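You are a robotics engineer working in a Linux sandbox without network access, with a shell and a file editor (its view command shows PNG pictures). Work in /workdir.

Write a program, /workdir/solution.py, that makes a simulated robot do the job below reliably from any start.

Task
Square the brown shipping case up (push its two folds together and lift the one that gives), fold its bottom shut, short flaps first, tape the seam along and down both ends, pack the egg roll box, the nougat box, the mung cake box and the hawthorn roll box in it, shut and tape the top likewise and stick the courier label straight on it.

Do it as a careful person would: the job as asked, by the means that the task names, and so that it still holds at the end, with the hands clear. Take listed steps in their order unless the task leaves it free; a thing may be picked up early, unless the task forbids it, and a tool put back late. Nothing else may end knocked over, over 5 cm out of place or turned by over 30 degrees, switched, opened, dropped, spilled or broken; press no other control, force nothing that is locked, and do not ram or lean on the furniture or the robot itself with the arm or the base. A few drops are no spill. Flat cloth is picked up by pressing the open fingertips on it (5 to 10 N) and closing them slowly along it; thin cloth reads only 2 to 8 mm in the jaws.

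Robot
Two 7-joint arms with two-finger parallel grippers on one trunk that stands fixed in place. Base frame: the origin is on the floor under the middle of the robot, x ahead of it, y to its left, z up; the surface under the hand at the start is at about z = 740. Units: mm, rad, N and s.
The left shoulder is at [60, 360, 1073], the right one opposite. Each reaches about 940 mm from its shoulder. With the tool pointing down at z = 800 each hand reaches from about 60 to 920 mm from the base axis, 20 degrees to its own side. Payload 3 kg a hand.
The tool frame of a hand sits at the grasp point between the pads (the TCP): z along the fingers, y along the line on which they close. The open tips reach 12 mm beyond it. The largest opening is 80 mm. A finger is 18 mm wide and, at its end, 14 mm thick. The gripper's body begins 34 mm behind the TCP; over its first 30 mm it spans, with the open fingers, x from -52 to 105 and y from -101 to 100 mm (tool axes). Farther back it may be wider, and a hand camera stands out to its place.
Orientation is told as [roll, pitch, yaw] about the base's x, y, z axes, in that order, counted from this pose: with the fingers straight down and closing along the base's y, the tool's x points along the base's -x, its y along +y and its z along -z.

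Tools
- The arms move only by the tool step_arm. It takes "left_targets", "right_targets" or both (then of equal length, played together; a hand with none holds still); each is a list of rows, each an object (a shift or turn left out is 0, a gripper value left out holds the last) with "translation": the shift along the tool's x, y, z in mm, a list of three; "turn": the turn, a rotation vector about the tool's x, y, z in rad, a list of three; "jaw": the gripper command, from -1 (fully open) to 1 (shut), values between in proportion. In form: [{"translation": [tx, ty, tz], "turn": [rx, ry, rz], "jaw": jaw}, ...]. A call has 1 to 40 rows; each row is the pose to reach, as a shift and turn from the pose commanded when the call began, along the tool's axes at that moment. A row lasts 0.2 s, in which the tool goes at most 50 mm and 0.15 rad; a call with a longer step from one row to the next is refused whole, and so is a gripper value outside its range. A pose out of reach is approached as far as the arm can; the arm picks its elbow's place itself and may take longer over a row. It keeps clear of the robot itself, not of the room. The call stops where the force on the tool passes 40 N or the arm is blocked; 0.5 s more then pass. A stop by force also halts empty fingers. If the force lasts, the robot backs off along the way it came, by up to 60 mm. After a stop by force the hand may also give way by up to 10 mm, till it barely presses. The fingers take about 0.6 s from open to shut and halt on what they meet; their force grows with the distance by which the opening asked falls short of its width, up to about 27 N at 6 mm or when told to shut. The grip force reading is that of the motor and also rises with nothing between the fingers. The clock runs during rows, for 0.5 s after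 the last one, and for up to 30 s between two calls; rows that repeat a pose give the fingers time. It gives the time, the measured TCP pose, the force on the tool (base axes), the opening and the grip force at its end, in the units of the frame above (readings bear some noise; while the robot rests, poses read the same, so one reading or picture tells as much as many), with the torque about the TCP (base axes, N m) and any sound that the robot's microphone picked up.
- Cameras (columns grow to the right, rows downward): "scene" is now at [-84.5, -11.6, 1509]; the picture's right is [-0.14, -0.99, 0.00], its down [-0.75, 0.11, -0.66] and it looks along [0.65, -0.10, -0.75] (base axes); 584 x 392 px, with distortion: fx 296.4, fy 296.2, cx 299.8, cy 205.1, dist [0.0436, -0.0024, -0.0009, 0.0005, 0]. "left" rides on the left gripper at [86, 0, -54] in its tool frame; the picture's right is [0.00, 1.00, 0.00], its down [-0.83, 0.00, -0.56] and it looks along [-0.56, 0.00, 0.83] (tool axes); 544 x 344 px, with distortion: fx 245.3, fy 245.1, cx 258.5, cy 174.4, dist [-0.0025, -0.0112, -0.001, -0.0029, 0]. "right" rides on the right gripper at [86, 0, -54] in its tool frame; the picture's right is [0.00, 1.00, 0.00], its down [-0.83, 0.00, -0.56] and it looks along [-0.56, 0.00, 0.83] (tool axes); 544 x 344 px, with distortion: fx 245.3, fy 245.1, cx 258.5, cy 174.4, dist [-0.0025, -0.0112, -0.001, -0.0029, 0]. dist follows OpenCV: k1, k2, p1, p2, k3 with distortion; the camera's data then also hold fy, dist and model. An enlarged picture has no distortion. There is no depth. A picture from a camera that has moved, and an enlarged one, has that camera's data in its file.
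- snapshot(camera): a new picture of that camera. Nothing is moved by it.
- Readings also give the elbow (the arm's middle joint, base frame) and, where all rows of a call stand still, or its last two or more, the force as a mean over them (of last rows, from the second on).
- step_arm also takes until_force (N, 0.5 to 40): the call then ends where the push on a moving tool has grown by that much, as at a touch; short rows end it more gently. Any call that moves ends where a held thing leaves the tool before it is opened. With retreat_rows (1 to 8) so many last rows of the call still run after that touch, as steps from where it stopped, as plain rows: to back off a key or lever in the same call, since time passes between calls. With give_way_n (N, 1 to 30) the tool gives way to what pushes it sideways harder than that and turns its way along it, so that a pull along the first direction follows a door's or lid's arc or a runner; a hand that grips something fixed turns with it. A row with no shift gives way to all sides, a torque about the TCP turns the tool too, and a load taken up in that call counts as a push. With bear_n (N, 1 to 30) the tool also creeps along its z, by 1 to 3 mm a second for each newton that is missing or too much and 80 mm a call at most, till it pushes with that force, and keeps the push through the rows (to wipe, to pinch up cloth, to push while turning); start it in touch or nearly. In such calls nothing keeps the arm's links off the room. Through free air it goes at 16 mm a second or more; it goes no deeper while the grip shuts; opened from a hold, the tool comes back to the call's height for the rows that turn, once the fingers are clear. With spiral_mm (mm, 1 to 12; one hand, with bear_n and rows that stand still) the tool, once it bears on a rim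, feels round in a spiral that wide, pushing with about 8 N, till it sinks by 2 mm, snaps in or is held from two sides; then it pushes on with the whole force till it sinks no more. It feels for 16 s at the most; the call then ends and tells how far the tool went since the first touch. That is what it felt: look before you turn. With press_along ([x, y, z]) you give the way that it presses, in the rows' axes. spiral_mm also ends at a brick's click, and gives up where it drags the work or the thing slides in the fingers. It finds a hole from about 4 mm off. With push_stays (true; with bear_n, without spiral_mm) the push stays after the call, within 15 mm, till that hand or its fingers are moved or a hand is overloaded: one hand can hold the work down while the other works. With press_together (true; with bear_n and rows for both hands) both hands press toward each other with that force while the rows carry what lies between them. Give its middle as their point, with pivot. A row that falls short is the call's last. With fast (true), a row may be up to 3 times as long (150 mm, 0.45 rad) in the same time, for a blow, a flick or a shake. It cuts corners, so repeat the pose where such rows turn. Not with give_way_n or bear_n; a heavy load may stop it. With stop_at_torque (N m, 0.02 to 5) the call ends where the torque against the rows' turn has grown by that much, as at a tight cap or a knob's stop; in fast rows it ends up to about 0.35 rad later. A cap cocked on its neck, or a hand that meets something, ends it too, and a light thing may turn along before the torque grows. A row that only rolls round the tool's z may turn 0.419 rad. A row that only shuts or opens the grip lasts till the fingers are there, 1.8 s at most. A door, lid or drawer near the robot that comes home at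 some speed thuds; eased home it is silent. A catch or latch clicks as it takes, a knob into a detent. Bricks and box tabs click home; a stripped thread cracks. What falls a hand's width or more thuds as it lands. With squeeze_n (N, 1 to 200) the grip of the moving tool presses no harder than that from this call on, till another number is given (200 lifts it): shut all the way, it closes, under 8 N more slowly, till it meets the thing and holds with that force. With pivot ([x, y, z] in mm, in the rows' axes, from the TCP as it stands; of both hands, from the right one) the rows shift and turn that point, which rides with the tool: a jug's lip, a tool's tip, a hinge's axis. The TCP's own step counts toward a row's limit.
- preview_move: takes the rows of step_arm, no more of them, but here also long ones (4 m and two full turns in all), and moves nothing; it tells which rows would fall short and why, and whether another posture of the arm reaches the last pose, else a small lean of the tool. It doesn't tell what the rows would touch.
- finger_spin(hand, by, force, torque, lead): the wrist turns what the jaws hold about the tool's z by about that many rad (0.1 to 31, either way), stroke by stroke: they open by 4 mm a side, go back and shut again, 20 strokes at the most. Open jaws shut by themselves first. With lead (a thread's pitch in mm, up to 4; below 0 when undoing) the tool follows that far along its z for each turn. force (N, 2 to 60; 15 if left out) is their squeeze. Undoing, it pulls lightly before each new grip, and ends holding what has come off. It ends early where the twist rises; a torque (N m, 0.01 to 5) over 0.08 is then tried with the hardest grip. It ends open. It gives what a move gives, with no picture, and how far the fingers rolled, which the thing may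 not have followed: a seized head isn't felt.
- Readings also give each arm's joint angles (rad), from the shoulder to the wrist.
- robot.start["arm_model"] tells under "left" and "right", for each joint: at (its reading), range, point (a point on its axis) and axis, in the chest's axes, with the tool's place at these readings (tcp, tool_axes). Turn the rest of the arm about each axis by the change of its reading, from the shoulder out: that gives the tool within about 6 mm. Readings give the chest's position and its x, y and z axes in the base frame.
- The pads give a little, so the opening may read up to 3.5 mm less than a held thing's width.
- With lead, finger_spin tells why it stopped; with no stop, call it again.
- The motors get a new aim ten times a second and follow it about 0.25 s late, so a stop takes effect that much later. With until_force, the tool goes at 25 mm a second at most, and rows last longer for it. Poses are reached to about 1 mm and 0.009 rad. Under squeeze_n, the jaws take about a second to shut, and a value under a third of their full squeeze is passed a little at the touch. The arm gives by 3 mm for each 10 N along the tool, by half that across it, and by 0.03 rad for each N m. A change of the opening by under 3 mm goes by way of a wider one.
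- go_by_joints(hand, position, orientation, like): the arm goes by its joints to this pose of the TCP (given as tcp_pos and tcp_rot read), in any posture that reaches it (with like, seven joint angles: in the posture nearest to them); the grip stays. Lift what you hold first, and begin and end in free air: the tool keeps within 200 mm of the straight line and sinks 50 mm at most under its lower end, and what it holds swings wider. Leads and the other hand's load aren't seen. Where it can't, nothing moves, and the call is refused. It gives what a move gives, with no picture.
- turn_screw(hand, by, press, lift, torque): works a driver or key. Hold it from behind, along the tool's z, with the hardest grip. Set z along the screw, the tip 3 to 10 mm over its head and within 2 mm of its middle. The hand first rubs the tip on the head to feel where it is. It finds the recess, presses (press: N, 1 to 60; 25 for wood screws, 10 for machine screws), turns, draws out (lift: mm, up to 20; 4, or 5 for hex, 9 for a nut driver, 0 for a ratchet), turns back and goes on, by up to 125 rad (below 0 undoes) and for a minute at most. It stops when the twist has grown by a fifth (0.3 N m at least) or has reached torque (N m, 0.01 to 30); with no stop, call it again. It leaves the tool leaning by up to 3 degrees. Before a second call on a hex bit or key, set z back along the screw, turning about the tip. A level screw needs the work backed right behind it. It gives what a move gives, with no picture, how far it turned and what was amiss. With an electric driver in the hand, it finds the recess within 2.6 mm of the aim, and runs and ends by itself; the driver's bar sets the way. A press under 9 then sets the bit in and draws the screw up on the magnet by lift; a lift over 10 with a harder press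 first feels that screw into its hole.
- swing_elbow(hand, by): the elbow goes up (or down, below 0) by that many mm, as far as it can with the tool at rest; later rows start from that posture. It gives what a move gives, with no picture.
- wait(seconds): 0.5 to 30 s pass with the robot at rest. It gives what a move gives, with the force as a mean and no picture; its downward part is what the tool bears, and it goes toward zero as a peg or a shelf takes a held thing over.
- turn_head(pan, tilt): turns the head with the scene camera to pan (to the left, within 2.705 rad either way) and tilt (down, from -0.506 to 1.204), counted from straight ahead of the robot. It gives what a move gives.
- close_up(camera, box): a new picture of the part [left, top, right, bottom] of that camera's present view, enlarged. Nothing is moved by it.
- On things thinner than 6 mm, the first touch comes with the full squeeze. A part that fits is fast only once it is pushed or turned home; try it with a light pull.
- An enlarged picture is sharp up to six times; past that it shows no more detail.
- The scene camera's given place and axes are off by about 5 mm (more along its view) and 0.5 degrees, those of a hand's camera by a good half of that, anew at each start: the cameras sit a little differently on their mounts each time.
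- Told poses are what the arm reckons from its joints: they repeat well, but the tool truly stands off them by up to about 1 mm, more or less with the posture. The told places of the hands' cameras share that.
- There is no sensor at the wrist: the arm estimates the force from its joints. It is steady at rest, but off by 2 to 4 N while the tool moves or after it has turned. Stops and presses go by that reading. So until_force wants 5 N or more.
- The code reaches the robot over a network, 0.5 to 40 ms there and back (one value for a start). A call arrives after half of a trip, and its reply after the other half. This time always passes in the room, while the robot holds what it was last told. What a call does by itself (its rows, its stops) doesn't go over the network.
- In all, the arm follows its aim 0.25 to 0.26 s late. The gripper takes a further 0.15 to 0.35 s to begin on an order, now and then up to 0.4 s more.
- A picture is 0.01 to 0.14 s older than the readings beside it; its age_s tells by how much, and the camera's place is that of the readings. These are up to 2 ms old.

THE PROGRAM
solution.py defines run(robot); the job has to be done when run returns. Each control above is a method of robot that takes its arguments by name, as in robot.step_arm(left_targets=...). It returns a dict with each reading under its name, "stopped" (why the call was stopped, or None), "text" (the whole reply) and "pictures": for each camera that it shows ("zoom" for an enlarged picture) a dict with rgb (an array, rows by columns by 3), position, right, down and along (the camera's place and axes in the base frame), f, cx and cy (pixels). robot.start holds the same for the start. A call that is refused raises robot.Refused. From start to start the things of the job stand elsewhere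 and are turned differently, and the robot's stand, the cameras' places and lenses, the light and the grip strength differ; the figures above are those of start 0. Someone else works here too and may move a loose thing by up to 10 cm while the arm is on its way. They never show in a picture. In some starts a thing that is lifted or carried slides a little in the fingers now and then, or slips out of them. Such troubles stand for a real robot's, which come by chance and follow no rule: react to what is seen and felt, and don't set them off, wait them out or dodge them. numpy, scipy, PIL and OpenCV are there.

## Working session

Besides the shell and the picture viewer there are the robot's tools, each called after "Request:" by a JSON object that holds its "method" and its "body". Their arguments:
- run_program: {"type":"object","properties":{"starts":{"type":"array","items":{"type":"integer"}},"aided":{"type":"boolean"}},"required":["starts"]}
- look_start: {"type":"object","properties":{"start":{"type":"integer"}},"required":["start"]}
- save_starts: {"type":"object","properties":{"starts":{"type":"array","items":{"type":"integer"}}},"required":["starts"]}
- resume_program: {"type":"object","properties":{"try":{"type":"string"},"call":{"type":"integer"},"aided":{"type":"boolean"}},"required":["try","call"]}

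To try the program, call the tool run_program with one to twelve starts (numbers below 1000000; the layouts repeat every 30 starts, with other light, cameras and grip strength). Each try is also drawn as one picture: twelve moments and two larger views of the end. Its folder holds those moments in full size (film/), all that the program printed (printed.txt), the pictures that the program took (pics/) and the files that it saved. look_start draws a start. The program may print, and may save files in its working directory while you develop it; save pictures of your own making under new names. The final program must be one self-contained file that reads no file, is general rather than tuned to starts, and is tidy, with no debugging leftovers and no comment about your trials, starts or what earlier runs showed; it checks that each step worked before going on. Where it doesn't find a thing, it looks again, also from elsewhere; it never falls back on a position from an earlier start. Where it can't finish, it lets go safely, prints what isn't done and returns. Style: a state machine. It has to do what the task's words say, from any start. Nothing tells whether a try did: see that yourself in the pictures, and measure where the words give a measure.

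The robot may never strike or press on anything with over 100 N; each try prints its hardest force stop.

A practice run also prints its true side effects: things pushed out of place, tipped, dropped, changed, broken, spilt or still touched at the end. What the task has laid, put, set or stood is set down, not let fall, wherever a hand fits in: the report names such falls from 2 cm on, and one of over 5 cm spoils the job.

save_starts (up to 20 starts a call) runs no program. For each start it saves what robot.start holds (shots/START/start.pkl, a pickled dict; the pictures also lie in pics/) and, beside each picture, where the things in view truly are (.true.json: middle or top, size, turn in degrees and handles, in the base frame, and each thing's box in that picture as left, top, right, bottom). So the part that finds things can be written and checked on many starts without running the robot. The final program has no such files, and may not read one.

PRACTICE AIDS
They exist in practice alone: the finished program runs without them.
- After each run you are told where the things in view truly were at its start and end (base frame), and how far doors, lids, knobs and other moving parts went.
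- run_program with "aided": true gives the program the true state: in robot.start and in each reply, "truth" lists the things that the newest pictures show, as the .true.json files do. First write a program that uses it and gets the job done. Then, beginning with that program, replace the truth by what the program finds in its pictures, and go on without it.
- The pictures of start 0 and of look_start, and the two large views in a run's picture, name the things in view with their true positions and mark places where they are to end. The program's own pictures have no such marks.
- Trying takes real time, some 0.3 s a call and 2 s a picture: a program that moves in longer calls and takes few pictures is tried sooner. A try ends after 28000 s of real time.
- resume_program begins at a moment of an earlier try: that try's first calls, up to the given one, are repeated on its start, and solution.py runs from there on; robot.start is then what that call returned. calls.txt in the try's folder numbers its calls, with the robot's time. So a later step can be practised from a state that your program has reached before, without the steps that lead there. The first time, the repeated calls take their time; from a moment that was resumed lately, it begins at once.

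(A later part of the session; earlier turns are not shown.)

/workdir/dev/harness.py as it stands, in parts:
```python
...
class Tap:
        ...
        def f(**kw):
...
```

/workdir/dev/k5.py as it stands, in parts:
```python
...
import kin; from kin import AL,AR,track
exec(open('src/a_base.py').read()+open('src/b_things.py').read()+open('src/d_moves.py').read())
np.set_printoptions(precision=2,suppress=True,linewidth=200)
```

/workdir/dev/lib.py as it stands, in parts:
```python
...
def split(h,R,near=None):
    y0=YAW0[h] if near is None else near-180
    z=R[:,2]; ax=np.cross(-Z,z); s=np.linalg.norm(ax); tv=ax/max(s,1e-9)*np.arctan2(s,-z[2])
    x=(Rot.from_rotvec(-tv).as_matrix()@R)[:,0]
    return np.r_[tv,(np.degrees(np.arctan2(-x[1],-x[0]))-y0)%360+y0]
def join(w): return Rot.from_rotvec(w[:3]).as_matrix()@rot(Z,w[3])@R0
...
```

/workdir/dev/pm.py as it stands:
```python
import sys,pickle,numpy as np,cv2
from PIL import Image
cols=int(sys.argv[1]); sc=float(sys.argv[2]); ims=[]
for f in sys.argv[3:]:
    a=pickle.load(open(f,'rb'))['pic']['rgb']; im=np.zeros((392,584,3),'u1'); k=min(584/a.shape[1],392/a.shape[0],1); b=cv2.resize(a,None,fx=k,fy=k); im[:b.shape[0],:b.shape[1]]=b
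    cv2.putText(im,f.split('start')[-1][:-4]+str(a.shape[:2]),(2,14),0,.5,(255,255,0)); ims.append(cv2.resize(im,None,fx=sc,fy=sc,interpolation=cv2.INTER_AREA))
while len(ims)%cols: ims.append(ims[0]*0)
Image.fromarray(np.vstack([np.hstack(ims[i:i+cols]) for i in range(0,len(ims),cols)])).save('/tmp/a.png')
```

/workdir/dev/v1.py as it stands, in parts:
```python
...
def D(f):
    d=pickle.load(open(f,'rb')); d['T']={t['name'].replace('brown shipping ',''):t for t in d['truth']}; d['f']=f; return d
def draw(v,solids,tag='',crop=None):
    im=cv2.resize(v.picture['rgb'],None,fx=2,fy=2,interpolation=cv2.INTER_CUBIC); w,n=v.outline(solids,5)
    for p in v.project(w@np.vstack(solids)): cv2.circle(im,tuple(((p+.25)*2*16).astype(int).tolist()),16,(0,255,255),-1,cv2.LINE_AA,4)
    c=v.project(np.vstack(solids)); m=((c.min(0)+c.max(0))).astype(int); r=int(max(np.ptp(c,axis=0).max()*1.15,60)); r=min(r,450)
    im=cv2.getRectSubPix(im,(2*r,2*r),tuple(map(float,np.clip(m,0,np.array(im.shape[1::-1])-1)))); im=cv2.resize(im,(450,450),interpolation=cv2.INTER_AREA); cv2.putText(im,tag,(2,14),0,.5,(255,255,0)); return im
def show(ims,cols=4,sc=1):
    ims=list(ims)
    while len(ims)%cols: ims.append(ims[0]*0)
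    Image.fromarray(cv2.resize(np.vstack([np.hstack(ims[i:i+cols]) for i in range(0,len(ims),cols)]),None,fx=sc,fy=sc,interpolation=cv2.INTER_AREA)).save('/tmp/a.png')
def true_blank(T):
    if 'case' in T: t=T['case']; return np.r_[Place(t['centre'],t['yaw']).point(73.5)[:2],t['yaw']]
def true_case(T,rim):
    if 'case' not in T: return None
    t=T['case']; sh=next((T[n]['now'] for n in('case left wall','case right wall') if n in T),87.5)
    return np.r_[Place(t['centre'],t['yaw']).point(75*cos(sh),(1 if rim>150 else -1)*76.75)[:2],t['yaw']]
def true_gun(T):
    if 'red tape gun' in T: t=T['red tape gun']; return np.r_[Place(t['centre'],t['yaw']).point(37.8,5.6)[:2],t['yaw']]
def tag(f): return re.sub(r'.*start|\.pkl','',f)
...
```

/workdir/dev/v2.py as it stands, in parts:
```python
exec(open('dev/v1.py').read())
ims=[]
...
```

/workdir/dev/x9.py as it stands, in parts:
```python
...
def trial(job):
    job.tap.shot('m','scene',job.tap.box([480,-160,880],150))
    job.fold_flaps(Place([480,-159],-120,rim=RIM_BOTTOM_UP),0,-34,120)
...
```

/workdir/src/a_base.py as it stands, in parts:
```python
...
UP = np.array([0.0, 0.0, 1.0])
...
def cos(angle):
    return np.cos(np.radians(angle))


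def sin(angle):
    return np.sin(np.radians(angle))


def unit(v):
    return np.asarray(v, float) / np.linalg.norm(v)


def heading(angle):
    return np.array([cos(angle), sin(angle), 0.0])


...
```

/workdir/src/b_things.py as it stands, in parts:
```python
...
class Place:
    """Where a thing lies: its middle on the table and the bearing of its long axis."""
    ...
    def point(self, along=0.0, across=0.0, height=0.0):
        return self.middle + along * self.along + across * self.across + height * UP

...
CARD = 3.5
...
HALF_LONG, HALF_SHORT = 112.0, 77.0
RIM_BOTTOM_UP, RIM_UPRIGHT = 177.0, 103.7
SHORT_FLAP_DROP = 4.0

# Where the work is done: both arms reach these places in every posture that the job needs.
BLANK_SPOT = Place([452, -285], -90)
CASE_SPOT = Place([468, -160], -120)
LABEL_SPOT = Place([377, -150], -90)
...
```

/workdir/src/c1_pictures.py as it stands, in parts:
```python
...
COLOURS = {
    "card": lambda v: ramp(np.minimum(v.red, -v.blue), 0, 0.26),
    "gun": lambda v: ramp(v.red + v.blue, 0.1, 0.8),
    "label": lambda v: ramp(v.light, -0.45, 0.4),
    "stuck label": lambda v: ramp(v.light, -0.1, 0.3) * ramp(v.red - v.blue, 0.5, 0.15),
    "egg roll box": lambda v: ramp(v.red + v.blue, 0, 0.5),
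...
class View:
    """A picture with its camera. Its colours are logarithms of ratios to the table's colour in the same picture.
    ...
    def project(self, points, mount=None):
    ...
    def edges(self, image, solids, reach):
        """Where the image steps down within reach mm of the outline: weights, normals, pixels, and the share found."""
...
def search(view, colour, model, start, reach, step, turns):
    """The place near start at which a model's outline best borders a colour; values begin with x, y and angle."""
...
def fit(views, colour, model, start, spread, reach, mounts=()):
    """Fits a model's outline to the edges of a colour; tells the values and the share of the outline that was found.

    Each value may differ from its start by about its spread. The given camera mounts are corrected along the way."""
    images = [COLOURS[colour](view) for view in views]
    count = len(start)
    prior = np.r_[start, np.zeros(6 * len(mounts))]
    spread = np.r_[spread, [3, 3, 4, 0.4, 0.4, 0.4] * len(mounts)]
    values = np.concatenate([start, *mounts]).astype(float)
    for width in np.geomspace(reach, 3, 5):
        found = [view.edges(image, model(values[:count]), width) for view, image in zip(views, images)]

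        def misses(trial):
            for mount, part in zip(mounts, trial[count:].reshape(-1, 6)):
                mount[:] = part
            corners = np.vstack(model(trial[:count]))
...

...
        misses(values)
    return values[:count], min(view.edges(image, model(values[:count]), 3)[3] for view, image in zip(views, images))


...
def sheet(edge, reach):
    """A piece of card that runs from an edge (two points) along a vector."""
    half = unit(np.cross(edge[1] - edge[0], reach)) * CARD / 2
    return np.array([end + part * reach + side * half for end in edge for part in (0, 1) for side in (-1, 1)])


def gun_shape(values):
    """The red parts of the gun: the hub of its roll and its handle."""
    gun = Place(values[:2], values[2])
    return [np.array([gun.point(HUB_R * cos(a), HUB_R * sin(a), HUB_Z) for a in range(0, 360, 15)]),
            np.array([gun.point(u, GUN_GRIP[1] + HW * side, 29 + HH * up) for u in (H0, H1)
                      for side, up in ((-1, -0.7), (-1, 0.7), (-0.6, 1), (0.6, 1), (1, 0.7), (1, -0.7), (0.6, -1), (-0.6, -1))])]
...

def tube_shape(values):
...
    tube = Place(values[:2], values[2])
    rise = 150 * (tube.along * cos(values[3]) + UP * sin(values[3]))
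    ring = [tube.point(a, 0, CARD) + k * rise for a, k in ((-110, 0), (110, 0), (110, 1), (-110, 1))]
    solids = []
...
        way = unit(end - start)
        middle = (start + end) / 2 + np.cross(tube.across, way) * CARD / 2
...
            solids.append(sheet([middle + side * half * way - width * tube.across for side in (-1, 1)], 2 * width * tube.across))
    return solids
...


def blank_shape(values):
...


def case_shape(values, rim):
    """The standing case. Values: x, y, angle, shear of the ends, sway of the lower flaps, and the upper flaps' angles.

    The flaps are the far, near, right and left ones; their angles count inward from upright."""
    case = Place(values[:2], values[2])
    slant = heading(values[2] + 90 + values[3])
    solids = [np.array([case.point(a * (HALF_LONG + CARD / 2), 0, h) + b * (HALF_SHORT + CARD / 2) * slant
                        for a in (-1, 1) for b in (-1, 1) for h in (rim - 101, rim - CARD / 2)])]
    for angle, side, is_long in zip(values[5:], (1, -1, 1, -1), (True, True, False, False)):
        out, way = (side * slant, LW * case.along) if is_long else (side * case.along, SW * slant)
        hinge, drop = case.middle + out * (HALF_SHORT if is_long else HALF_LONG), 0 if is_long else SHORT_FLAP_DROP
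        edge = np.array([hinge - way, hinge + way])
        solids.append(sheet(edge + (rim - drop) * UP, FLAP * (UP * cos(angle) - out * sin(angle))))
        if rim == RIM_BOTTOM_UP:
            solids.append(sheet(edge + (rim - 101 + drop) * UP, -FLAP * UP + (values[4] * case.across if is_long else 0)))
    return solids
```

View /tmp/a.png

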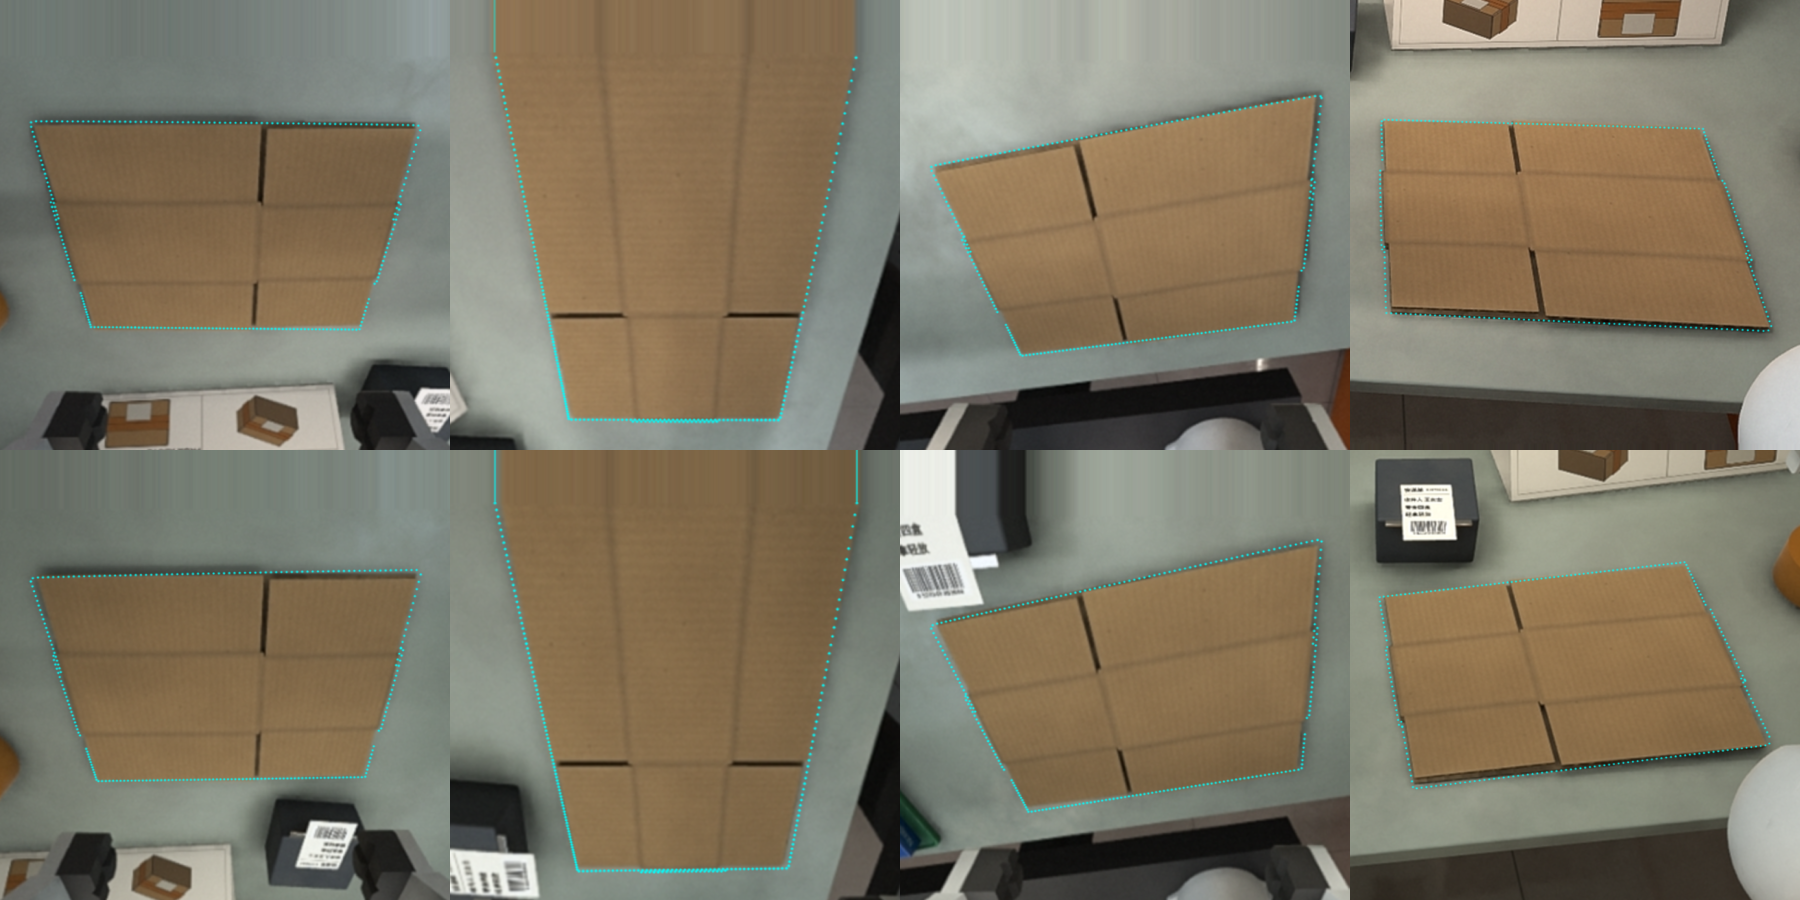

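```bash
cd /workdir && python3 - <<'E'
s=open('src/c1_pictures.py').read()
old=s[s.index("        def misses(trial):"):s.index("    return values[:count], min(")]
new='''        def misses(trial):
            for mount, part in zip(mounts, trial[count:].reshape(-1, 6)):
                mount[:] = part
            corners = np.vstack(model(trial[:count]))
            off = np.concatenate([((view.project(weights @ corners) - pixels) * normals).sum(axis=1)
                                  for view, (weights, normals, pixels, _) in zip(views, found)])
            # Stray edges count for little.
            return np.r_[off / (1 + (3 * off / width) ** 2) ** 0.4 / 1.5, (trial - prior) / spread]

        values = least_squares(misses, values, x_scale=spread, max_nfev=12).x
        misses(values)
'''
s=s.replace(old,new)
old=s[s.index("def blank_shape"):s.index("def case_shape")]
new='''def tube_shape(values):
    """The case lying on a long wall. Values: x and y of that wall's middle, angle and the slope of the ends."""
    tube = Place(values[:2], values[2])
    rise = 150 * (tube.along * cos(values[3]) + UP * sin(values[3]))
    ring = [tube.point(a, 0, CARD) + k * rise for a, k in ((-110, 0), (110, 0), (110, 1), (-110, 1))]
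    solids = []
    for start, end, flaps in zip(ring, ring[1:] + ring[:1], ((LW, LE), (SW, SE)) * 2):
        way = unit(end - start)
        middle = (start + end) / 2 + np.cross(tube.across, way) * CARD / 2
        for half, width in ((np.linalg.norm(end - start) / 2 + WX, 50.5), flaps):
            solids.append(sheet([middle + side * half * way - width * tube.across for side in (-1, 1)], 2 * width * tube.across))
    return solids
LW, SW, LE, SE, WX = 108.0, 72.0, 125.5, 121.5, 0.0


def blank_shape(values):
    return tube_shape([*Place(values[:2], values[2]).point(-75)[:2], values[2], 2])


'''
s=s.replace(old,new)
open('src/c1_pictures.py','w').write(s)
E
cat >> dev/v1.py <<'E'
def items(r):
    """(data, model, truth values, spreads) for each case picture of a run"""
    out=[]; ds=[D(f) for f in sorted(glob.glob(r+'/d*.pkl'))]; rim=RIM_BOTTOM_UP; seen=[]
    for i,d in enumerate(ds):
        k=d['f'].split('/')[-1].split('_')[1]; n=int(d['f'].split('/')[-1][1:4]); d['k']=k; d['n']=n
        if k not in('blank','tube','open','held','shut','spread','far'): continue
        T={}
        for e in ds:
            kk=e['f'].split('/')[-1].split('_')[1]; m=int(e['f'].split('/')[-1][1:4])
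            if kk==k and abs(m-n)<=(6 if k=='blank' else 3): T.update(e['T'])
        if 'case' not in T: continue
        t=T['case']; now=lambda name,dflt:T['case '+name]['now'] if 'case '+name in T else dflt
        op=now('left wall',180-now('back wall',92))
        if k=='blank': out.append((d,tube_shape,np.r_[t['centre'][:2],t['yaw'],2],[.4,.4,.35,.01]))
        elif k=='tube': out.append((d,tube_shape,np.r_[t['centre'][:2],t['yaw'],op],[.4,.4,.35,.4]))
        elif t['tilt']>80:
            rim=RIM_BOTTOM_UP if t['centre'][2]>830 else RIM_UPRIGHT; w='bottom' if rim>150 else 'top'; df={'open':0,'spread':-35}.get(k,90)
            fl=[now(f'{x} {w} flap',df) for x in(('back','front') if rim>150 else('front','back'))+('right','left')]
            out.append((d,(lambda rim:lambda v:case_shape(v,rim))(rim),np.r_[true_case(T,rim),(op-90)*(1 if rim>150 else -1),0,fl],[.4,.4,.35,.5,3,1,1,2,2]))
    return out
E
cat > dev/v3.py <<'E'
exec(open('dev/v1.py').read())
np.set_printoptions(precision=2)
names=['LW','SW','LE','SE','WX','FLAP','HALF_LONG','HALF_SHORT']; d0=np.array([globals()[n] for n in names]); ims=[]
for r in sorted(glob.glob('runs/069_start[89]')+glob.glob('runs/069_start19')):
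    it=[x for x in items(r) if x[0]['cam']!='scene' and x[0]['k']!='held'][:16]; M={'right':np.zeros(6),'zoom':np.zeros(6)}; vs=[View(x[0]['pic'],M[x[0]['cam']]) for x in it]; I=[COLOURS['card'](v) for v in vs]
    P=[x[2].copy() for x in it]; g=np.r_[np.zeros(12),d0]
    def put(g):
        M['right'][:]=g[:6]; M['zoom'][:]=g[6:12]; globals().update(zip(names,g[12:]))
    put(g)
    for width in(20,12,6,4,3,3):
        F=[v.edges(i,x[1](p),width) for v,i,x,p in zip(vs,I,it,P)]
        rob=lambda o:o/(1+(3*o/width)**2)**.4/1.5
        res=lambda v,x,p,f:rob(((v.project(f[0]@np.vstack(x[1](p)))-f[2])*f[1]).sum(1))
        def mg(g): put(g); return np.concatenate([res(*a) for a in zip(vs,it,P,F)]+[g[:12]/([3,3,4,.4,.4,.4]*2),(g[12:]-d0)/(3 if width<7 else .01)])
        g=least_squares(mg,g,max_nfev=6).x; put(g)
        if width<13: P=[least_squares(lambda p:np.r_[res(v,x,p,f),(p-x[2])/x[3]*3],p,max_nfev=5).x for v,x,p,f in zip(vs,it,P,F)]
    print(r,g[:6],g[6:12],dict(zip(names,g[12:].round(1).tolist())),np.array([f[3] for f in F]),'rms',np.sqrt(np.mean(mg(g)**2))*1.5)
    if r.endswith('8'): ims+=[draw(v,x[1](p),tag(x[0]['f'])) for v,x,p in zip(vs,it,P)]
    pickle.dump(M,open(r+'/mount.pk','wb'))
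show(ims[4:16])
E
time python3 dev/v3.py
```

```text
runs/069_start19 [ 0.49 -1.37 -4.88 -0.26 -0.26  0.08] [ 0.14  0.1   3.19  0.16 -0.67  0.19] {'LW': 108.0, 'SW': 71.4, 'LE': 126.4, 'SE': 122.8, 'WX': 1.0, 'FLAP': 74.4, 'HALF_LONG': 111.0, 'HALF_SHORT': 77.1} [1.   0.98 0.99 0.99 0.99 0.95 0.92 0.96 0.92 0.85 0.83 0.93 0.88] rms 0.440446402427112
runs/069_start8 [ 2.4  -2.74  1.35 -0.01 -0.    0.18] [ 0.92 -0.66 16.14  0.03 -0.26  0.31] {'LW': 107.9, 'SW': 71.5, 'LE': 126.5, 'SE': 122.6, 'WX': 1.1, 'FLAP': 75.4, 'HALF_LONG': 111.1, 'HALF_SHORT': 76.8} [0.99 0.98 0.99 0.99 0.99 0.99 0.96 0.95 0.95 0.94 0.87 0.99 0.97 0.99 0.96 0.98] rms 0.4189973430961459
runs/069_start9 [ 0.74  1.14 -2.32  0.04 -0.19 -0.12] [ 2.65 -0.6  -3.75  0.02 -0.03  0.45] {'LW': 108.1, 'SW': 71.7, 'LE': 126.8, 'SE': 122.8, 'WX': 1.1, 'FLAP': 74.5, 'HALF_LONG': 111.0, 'HALF_SHORT': 76.9} [0.99 0.97 0.95 0.99 0.91 0.97 0.99 0.94 0.99 0.99 0.97 0.88 1.   0.97] rms 0.429558566318513
real	0m43.474s
user	0m51.993s
sys	0m0.308s
```

View /tmp/a.png

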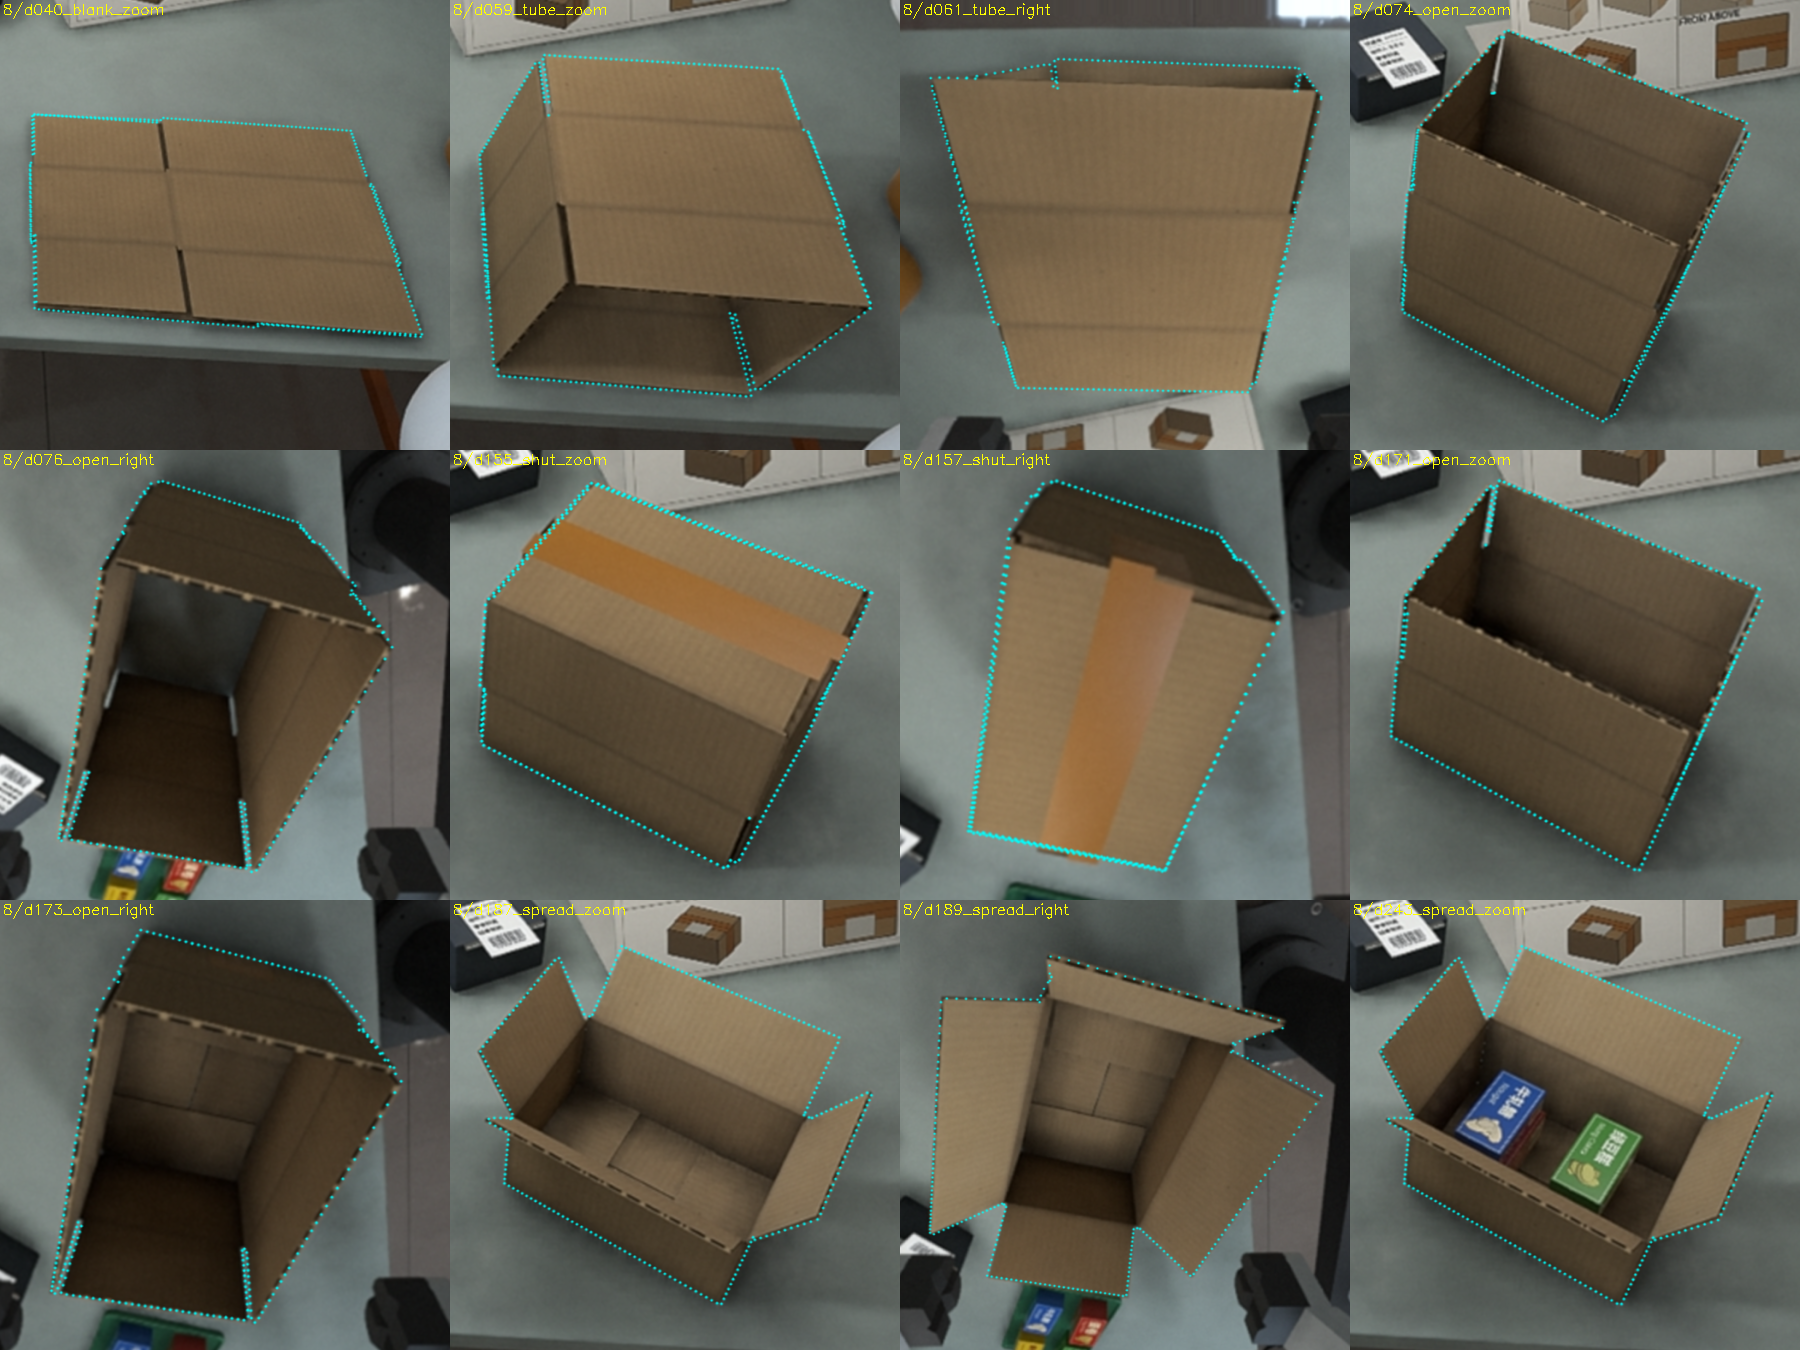

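```bash
cd /workdir && python3 - <<'E'
s=open('src/c1_pictures.py').read()
s=s.replace("((LW, LE), (SW, SE)) * 2","((LONG_FLAP_HALF, 126.5), (SHORT_FLAP_HALF, 122.7)) * 2").replace("/ 2 + WX, 50.5)","/ 2 + 1, 50.5)")
s=s.replace("LW, SW, LE, SE, WX = 108.0, 72.0, 125.5, 121.5, 0.0\n","").replace("LW * case","LONG_FLAP_HALF * case").replace("SW * slant","SHORT_FLAP_HALF * slant")
s=s.replace("case.point(a * (HALF_LONG + CARD / 2), 0, h)","case.point(a * (HALF_LONG + 1), 0, h)")
open('src/c1_pictures.py','w').write(s)
s=open('src/b_things.py').read()
s=s.replace("SHORT_FLAP_DROP = 4.0\n","SHORT_FLAP_DROP = 4.0\nLONG_FLAP_HALF, SHORT_FLAP_HALF = 108.0, 71.5\n")
open('src/b_things.py','w').write(s)
E
cat > dev/v4.py <<'E'
exec(open('dev/v1.py').read())
for r in sorted(glob.glob('runs/069_start[4789]')+glob.glob('runs/069_start19')):
    fs=sorted(glob.glob(r+'/d*blank_right.pkl'))[-3:]+glob.glob(r+'/d*blank_zoom.pkl'); ds=[D(f) for f in fs]
    tr=next(x for x in(true_blank(d['T']) for d in ds) if x is not None); tr[:2]+=1.5*heading(tr[2])[:2]
    for pick in([0,1,2,3],[0,2,3],[0,1,3]):
        M={'right':np.zeros(6),'zoom':np.zeros(6)}; vs=[View(ds[i]['pic'],M[ds[i]['cam']]) for i in pick]
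        p,q=fit(vs,'card',blank_shape,[450,-285,-90],[50,50,20],25,list(M.values())); print(r[9:],pick,'blank',p-tr,'%.2f'%q,*[np.round(m,1).tolist() for m in M.values()])
        out=[]
        for d,model,t,sp in items(r):
            if d['k']=='blank' or d['cam']=='scene' or (d['cam']=='right')!=(d['k']=='held'): continue
            v=View(d['pic'],M[d['cam']]); f={'open':0,'spread':-35}.get(d['k'],90)
            st,sp=([450,-270,-90,78],[30,30,10,10]) if d['k']=='tube' else ([*(LABEL_SPOT if d['k']=='far' else CASE_SPOT).middle[:2],-90 if d['k']=='far' else -120,0,0,f,f,f,f],[30,30,10,2,3]+[{0:3,-35:12,90:.5}[f]]*4)
            t0=time.time(); p,q=fit([v],'card',model,st,sp,20); out.append(f"{d['k']}{(p-t)[:4]}{q:.2f}")
        print('     ',' '.join(' '.join(out).split()),'%.1fs'%(time.time()-t0))
E
python3 dev/v4.py
```

```text
start19 [0, 1, 2, 3] blank [ 0.4 -1.   0. ] 0.99 [-1.0, -1.2, -4.4, -0.2, -0.1, 0.1] [-0.8, -0.7, 4.3, 0.1, -0.6, -0.0]
      tube[ 0.2 -0.9 0.2 0.2]0.94 open[ 0.8 0.3 0.4 -0.1]0.97 held[ 1.6 -1.1 1. -1.4]0.61 shut[0.4 0.5 0.4 0.6]0.83 open[-0.7 -1.2 0.7 0.2]0.95 0.4s
start19 [0, 2, 3] blank [ 0.3 -1.   0.1] 0.99 [-0.9, -1.8, -4.5, -0.3, -0.1, 0.1] [-0.8, -0.6, 4.2, 0.1, -0.6, -0.0]
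      tube[ 0.1 -0.9 0.2 0.2]0.94 open[ 0.7 0.3 0.4 -0.1]0.97 held[ 1. -0.4 0.7 -1.5]0.62 shut[0.3 0.5 0.4 0.6]0.83 open[-0.8 -1.2 0.7 0.2]0.95 0.4s
start19 [0, 1, 3] blank [ 0.1 -0.6  0. ] 0.99 [-0.8, -1.4, -4.9, -0.2, -0.1, 0.0] [-1.0, -0.7, 4.0, 0.0, -0.6, 0.0]
      tube[-0.1 -0.5 0.2 0.2]0.94 open[ 0.9 0.5 0.4 -0. ]0.98 held[ 1.1 -1.4 1.1 -1.4]0.59 shut[0.2 0.8 0.3 0.6]0.84 open[-0.9 -0.9 0.7 0.3]0.94 0.4s
start4 [0, 1, 2, 3] blank [ 0.8 -0.4 -0.1] 0.98 [-1.3, 0.2, -7.2, -0.4, 0.1, 0.2] [-2.3, -0.4, -4.8, 0.0, -0.5, -0.1]
      tube[ 1.6 -0.1 0.3 0.3]0.98 0.3s
start4 [0, 2, 3] blank [ 0.8 -0.3 -0.1] 0.99 [-0.9, 0.7, -6.9, -0.3, 0.0, 0.2] [-2.3, -0.3, -4.8, 0.0, -0.5, -0.1]
      tube[1.5 0.1 0.3 0.3]0.98 0.3s
start4 [0, 1, 3] blank [ 1.9 -1.2 -0.1] 0.99 [-2.1, 2.5, -6.3, -0.2, 0.1, 0.2] [-2.3, -0.6, -3.8, 0.1, -0.5, -0.1]
      tube[ 2.6 -0.9 0.2 0.4]0.98 0.3s
start7 [0, 1, 2, 3] blank [-0.7 -0.1  0.3] 0.98 [-3.5, 0.8, 7.2, -0.3, 0.1, -0.1] [-0.3, -0.7, -3.4, 0.1, 0.2, 0.1]
      tube[ 0. -0.7 -0.3 0.3]0.96 open[0.8 0.6 0.5 0.3]0.96 held[ 0.8 -1. 0.8 -1.3]0.73 shut[ 0.8 -0.3 0.4 0.8]0.90 open[-0.1 -0.5 0.4 0.2]1.00 0.3s
start7 [0, 2, 3] blank [-0.7 -0.   0.3] 0.99 [-2.8, 0.9, 7.1, -0.3, -0.0, -0.1] [-0.3, -0.6, -3.2, 0.1, 0.2, 0.1]
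      tube[ 0.1 -0.6 -0.3 0.3]0.96 open[0.7 0.7 0.5 0.3]0.96 held[ 0.5 -1. 0.9 -1.3]0.72 shut[ 0.7 -0.2 0.4 0.8]0.90 open[-0.1 -0.4 0.5 0.1]0.99 0.3s
start7 [0, 1, 3] blank [-0.7 -0.4  0.2] 0.99 [-3.2, 0.9, 7.0, -0.3, 0.0, -0.2] [-0.3, -0.7, -3.0, 0.1, 0.2, 0.2]
      tube[ 0. -1. -0.4 0.3]0.96 open[0.8 0.3 0.5 0.3]0.95 held[ 0.7 -0.9 1. -1.3]0.73 shut[ 0.9 -0.6 0.4 0.8]0.92 open[-0. -0.8 0.4 0.2]0.99 0.4s
start8 [0, 1, 2, 3] blank [-0.2  0.6  0.3] 0.98 [3.2, -3.2, 1.8, -0.1, -0.0, -0.0] [2.3, 0.3, 14.3, 0.0, -0.4, 0.1]
      tube[ 0.3 0.9 0.4 -0.3]0.98 open[-0.8 0.9 0.5 0.4]0.93 held[ 0.4 1.8 1.3 -1. ]0.75 shut[ 0.6 1. -0.2 0.7]0.91 open[0.2 2. 0.1 0.4]0.97 spread[-1.1 0.3 0.6 -0.2]0.99 spread[-1. -0.5 0.5 -0.2]0.98 held[-1.4 1.9 0.5 -2.4]0.67 shut[-0.7 0.1 0.2 0.2]0.94 far[-1. 1. 0.6 -0.6]0.94 0.2s
start8 [0, 2, 3] blank [-0.6  0.6  0.3] 0.99 [0.6, -3.7, 1.8, -0.2, 0.2, 0.2] [2.3, 0.3, 14.1, 0.0, -0.4, 0.1]
      tube[-0.1 0.9 0.4 -0.3]0.98 open[-0.1 0.8 0.4 0.1]0.93 held[ 1.7 1.8 1.2 -1.1]0.74 shut[ 0.4 1. -0.2 0.6]0.92 open[-0. 1.9 0.1 0.4]0.97 spread[-1.4 0.2 0.6 -0.2]0.99 spread[-1.3 -0.5 0.5 -0.3]0.98 held[-0.2 1.7 0.3 -2.5]0.67 shut[-0.9 0.1 0.2 0.3]0.94 far[-1.3 1. 0.6 -0.5]0.94 0.3s
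start8 [0, 1, 3] blank [-0.1  2.1  0.2] 0.99 [1.6, -3.2, 1.5, -0.2, 0.3, 0.1] [1.8, 0.1, 14.2, 0.0, -0.5, 0.1]
      tube[ 0.4 2.3 0.4 -0.3]0.99 open[0.9 2.1 0.4 0.1]0.93 held[ 0.1 2.6 1.3 -0.9]0.75 shut[ 0.9 2.3 -0.2 0.7]0.92 open[0.4 3.2 0.1 0.4]0.96 spread[-0.8 1.6 0.5 -0.1]0.98 spread[-0.7 0.9 0.4 -0.2]0.98 held[-1.6 2.7 0.5 -2.2]0.67 shut[-0.4 1.5 0.1 0.3]0.94 far[-0.8 2.4 0.5 -0.5]0.93 0.2s
start9 [0, 1, 2, 3] blank [-0.4  0.5  0.4] 0.95 [0.3, 1.2, -1.1, 0.1, -0.1, -0.2] [0.4, -0.4, -1.4, -0.1, 0.1, 0.3]
      tube[-1.1 0.6 -0.3 0.2]0.98 open[-0.1 1. 0.4 0.2]0.98 held[ 0.5 -0.3 0.7 -1.3]0.70 shut[-0.9 1.8 0.1 0.7]0.96 open[-1. 0.5 0.7 0. ]0.98 0.3s
start9 [0, 2, 3] blank [-0.5  0.5  0.4] 0.94 [-0.2, 2.0, -1.4, 0.2, -0.1, -0.2] [0.4, -0.3, -1.5, -0.1, 0.1, 0.2]
      tube[-1.2 0.6 -0.2 0.2]0.98 open[-0.3 1. 0.4 0.2]0.97 held[ 0.9 -0.4 0.7 -1.3]0.69 shut[-1. 1.8 0.1 0.7]0.96 open[-1.1 0.6 0.7 -0. ]0.98 0.3s
start9 [0, 1, 3] blank [-0.5  1.   0.3] 0.96 [-0.2, -0.4, -1.4, -0.1, 0.0, -0.3] [-0.0, -0.4, -1.4, -0.1, 0.1, 0.3]
      tube[-1.2 1.1 -0.3 0.2]0.98 open[0.1 1.3 0.3 0.2]0.97 held[ 0.3 0.1 0.8 -1. ]0.71 shut[-0.8 2.2 -0. 0.7]0.95 open[-1. 1. 0.6 0. ]0.98 0.4s
```

```bash
cd /workdir; cat > dev/v5.py <<'E'
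exec(open('dev/v1.py').read())
names=['HUB_R','HUB_Z','HW','HH','H0','H1']; d0=[globals()[n] for n in names]; ims=[]
for r in sorted(glob.glob('runs/069_start[4789]')+glob.glob('runs/069_start19')):
    fs=sorted(glob.glob(r+'/d*blank_right.pkl'))[-3:]+glob.glob(r+'/d*blank_zoom.pkl'); ds=[D(f) for f in fs]
    M={'right':np.zeros(6),'zoom':np.zeros(6)}; fit([View(d['pic'],M[d['cam']]) for d in ds],'card',blank_shape,[450,-285,-90],[50,50,20],25,list(M.values())); M['scene']=M['zoom']; M['left']=np.zeros(6); pickle.dump(M,open(r+'/mount.pk','wb'))
    for f in sorted(glob.glob(r+'/d*gun_right.pkl')):
        d=D(f); t=true_gun(d['T'])
        if t is None: continue
        v=View(d['pic'],M['right']); s=search(v,'gun',gun_shape,[520,-520,-10],(180,200),9,range(-42,43,7)); p,q=fit([v],'gun',gun_shape,s,[30,30,15],12)
        def sh(x): globals().update(zip(names,x[3:])); return gun_shape(x)
        x,q2=fit([v],'gun',sh,[*t,*d0],[.3,.3,.4]+[4]*6,8); sh([*t,*d0]); print(tag(f),s-t,p-t,'%.2f'%q,x[3:],'%.2f'%q2); ims.append(draw(v,gun_shape(p),tag(f)))
show(ims[:8])
E
python3 dev/v5.py
```

```text
19/d004_gun_right [-3.1  1.  -2. ] [-2.4  1.8  0.1] 0.94 [  35.8   54.7   10.8   17.6 -189.2  -60.2] 1.00
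19/d006_gun_right [-3.1  1.  -2. ] [-3.5  4.2  0.5] 0.98 [  35.6   52.7   10.6   16.3 -189.   -60.7] 0.95
19/d106_gun_right [-6.1  8.4  2. ] [-4.2  3.4  0.1] 1.00 [  36.1   52.8   10.6   15.9 -189.   -60.5] 0.99
4/d004_gun_right [-0.5  3.4  1. ] [-1.3  4.1  1.4] 1.00 [  36.5   51.9   11.    15.3 -189.   -58.6] 0.95
4/d006_gun_right [-0.5  3.4  1. ] [-4.   2.9  0.4] 0.99 [  36.4   53.9   10.5   16.7 -189.   -60. ] 1.00
7/d004_gun_right [-7.9 11.1  5. ] [-4.5  4.9  1.2] 0.98 [  36.4   48.8   11.2   14.5 -190.9  -61.2] 0.97
7/d006_gun_right [-7.9 11.1  5. ] [-5.3  3.8  0.5] 0.99 [  34.6   52.7   10.6   16.7 -189.1  -61.8] 0.88
7/d116_gun_right [-5.1  8.4  2. ] [-4.4  4.5  0.5] 1.00 [  34.5   52.3   10.6   16.1 -189.   -61.3] 0.89
8/d004_gun_right [-5.4  6.5  2. ] [-1.3  3.4  0.3] 0.99 [  35.    56.1   10.6   17.9 -188.9  -60.3] 0.94
8/d006_gun_right [3.6 6.5 2. ] [-2.1  6.9  0.7] 1.00 [  33.8   53.6   10.6   15.7 -189.   -60.6] 0.85
8/d107_gun_right [-6.1  9.4  2. ] [-3.5  6.3  0.5] 1.00 [  33.7   53.9   10.5   15.  -189.   -60.2] 0.85
8/d273_gun_right [-5.1  9.4  2. ] [-3.   5.8  0.6] 1.00 [  34.5   54.    10.5   15.3 -189.   -59.7] 0.88
9/d004_gun_right [-5.9 -2.9 -2. ] [-5.4  4.5  0.8] 0.93 [  35.2   51.4   10.2   14.7 -189.2  -60.6] 0.94
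9/d006_gun_right [-5.9 -2.9 -2. ] [-5.1  3.1  0.2] 0.98 [  34.9   52.3   10.6   16.1 -189.   -60.9] 0.90
9/d116_gun_right [-5.1  8.4  2. ] [-3.9  4.2  0.1] 0.98 [  35.8   53.5   10.6   15.8 -189.   -60.6] 0.92
```

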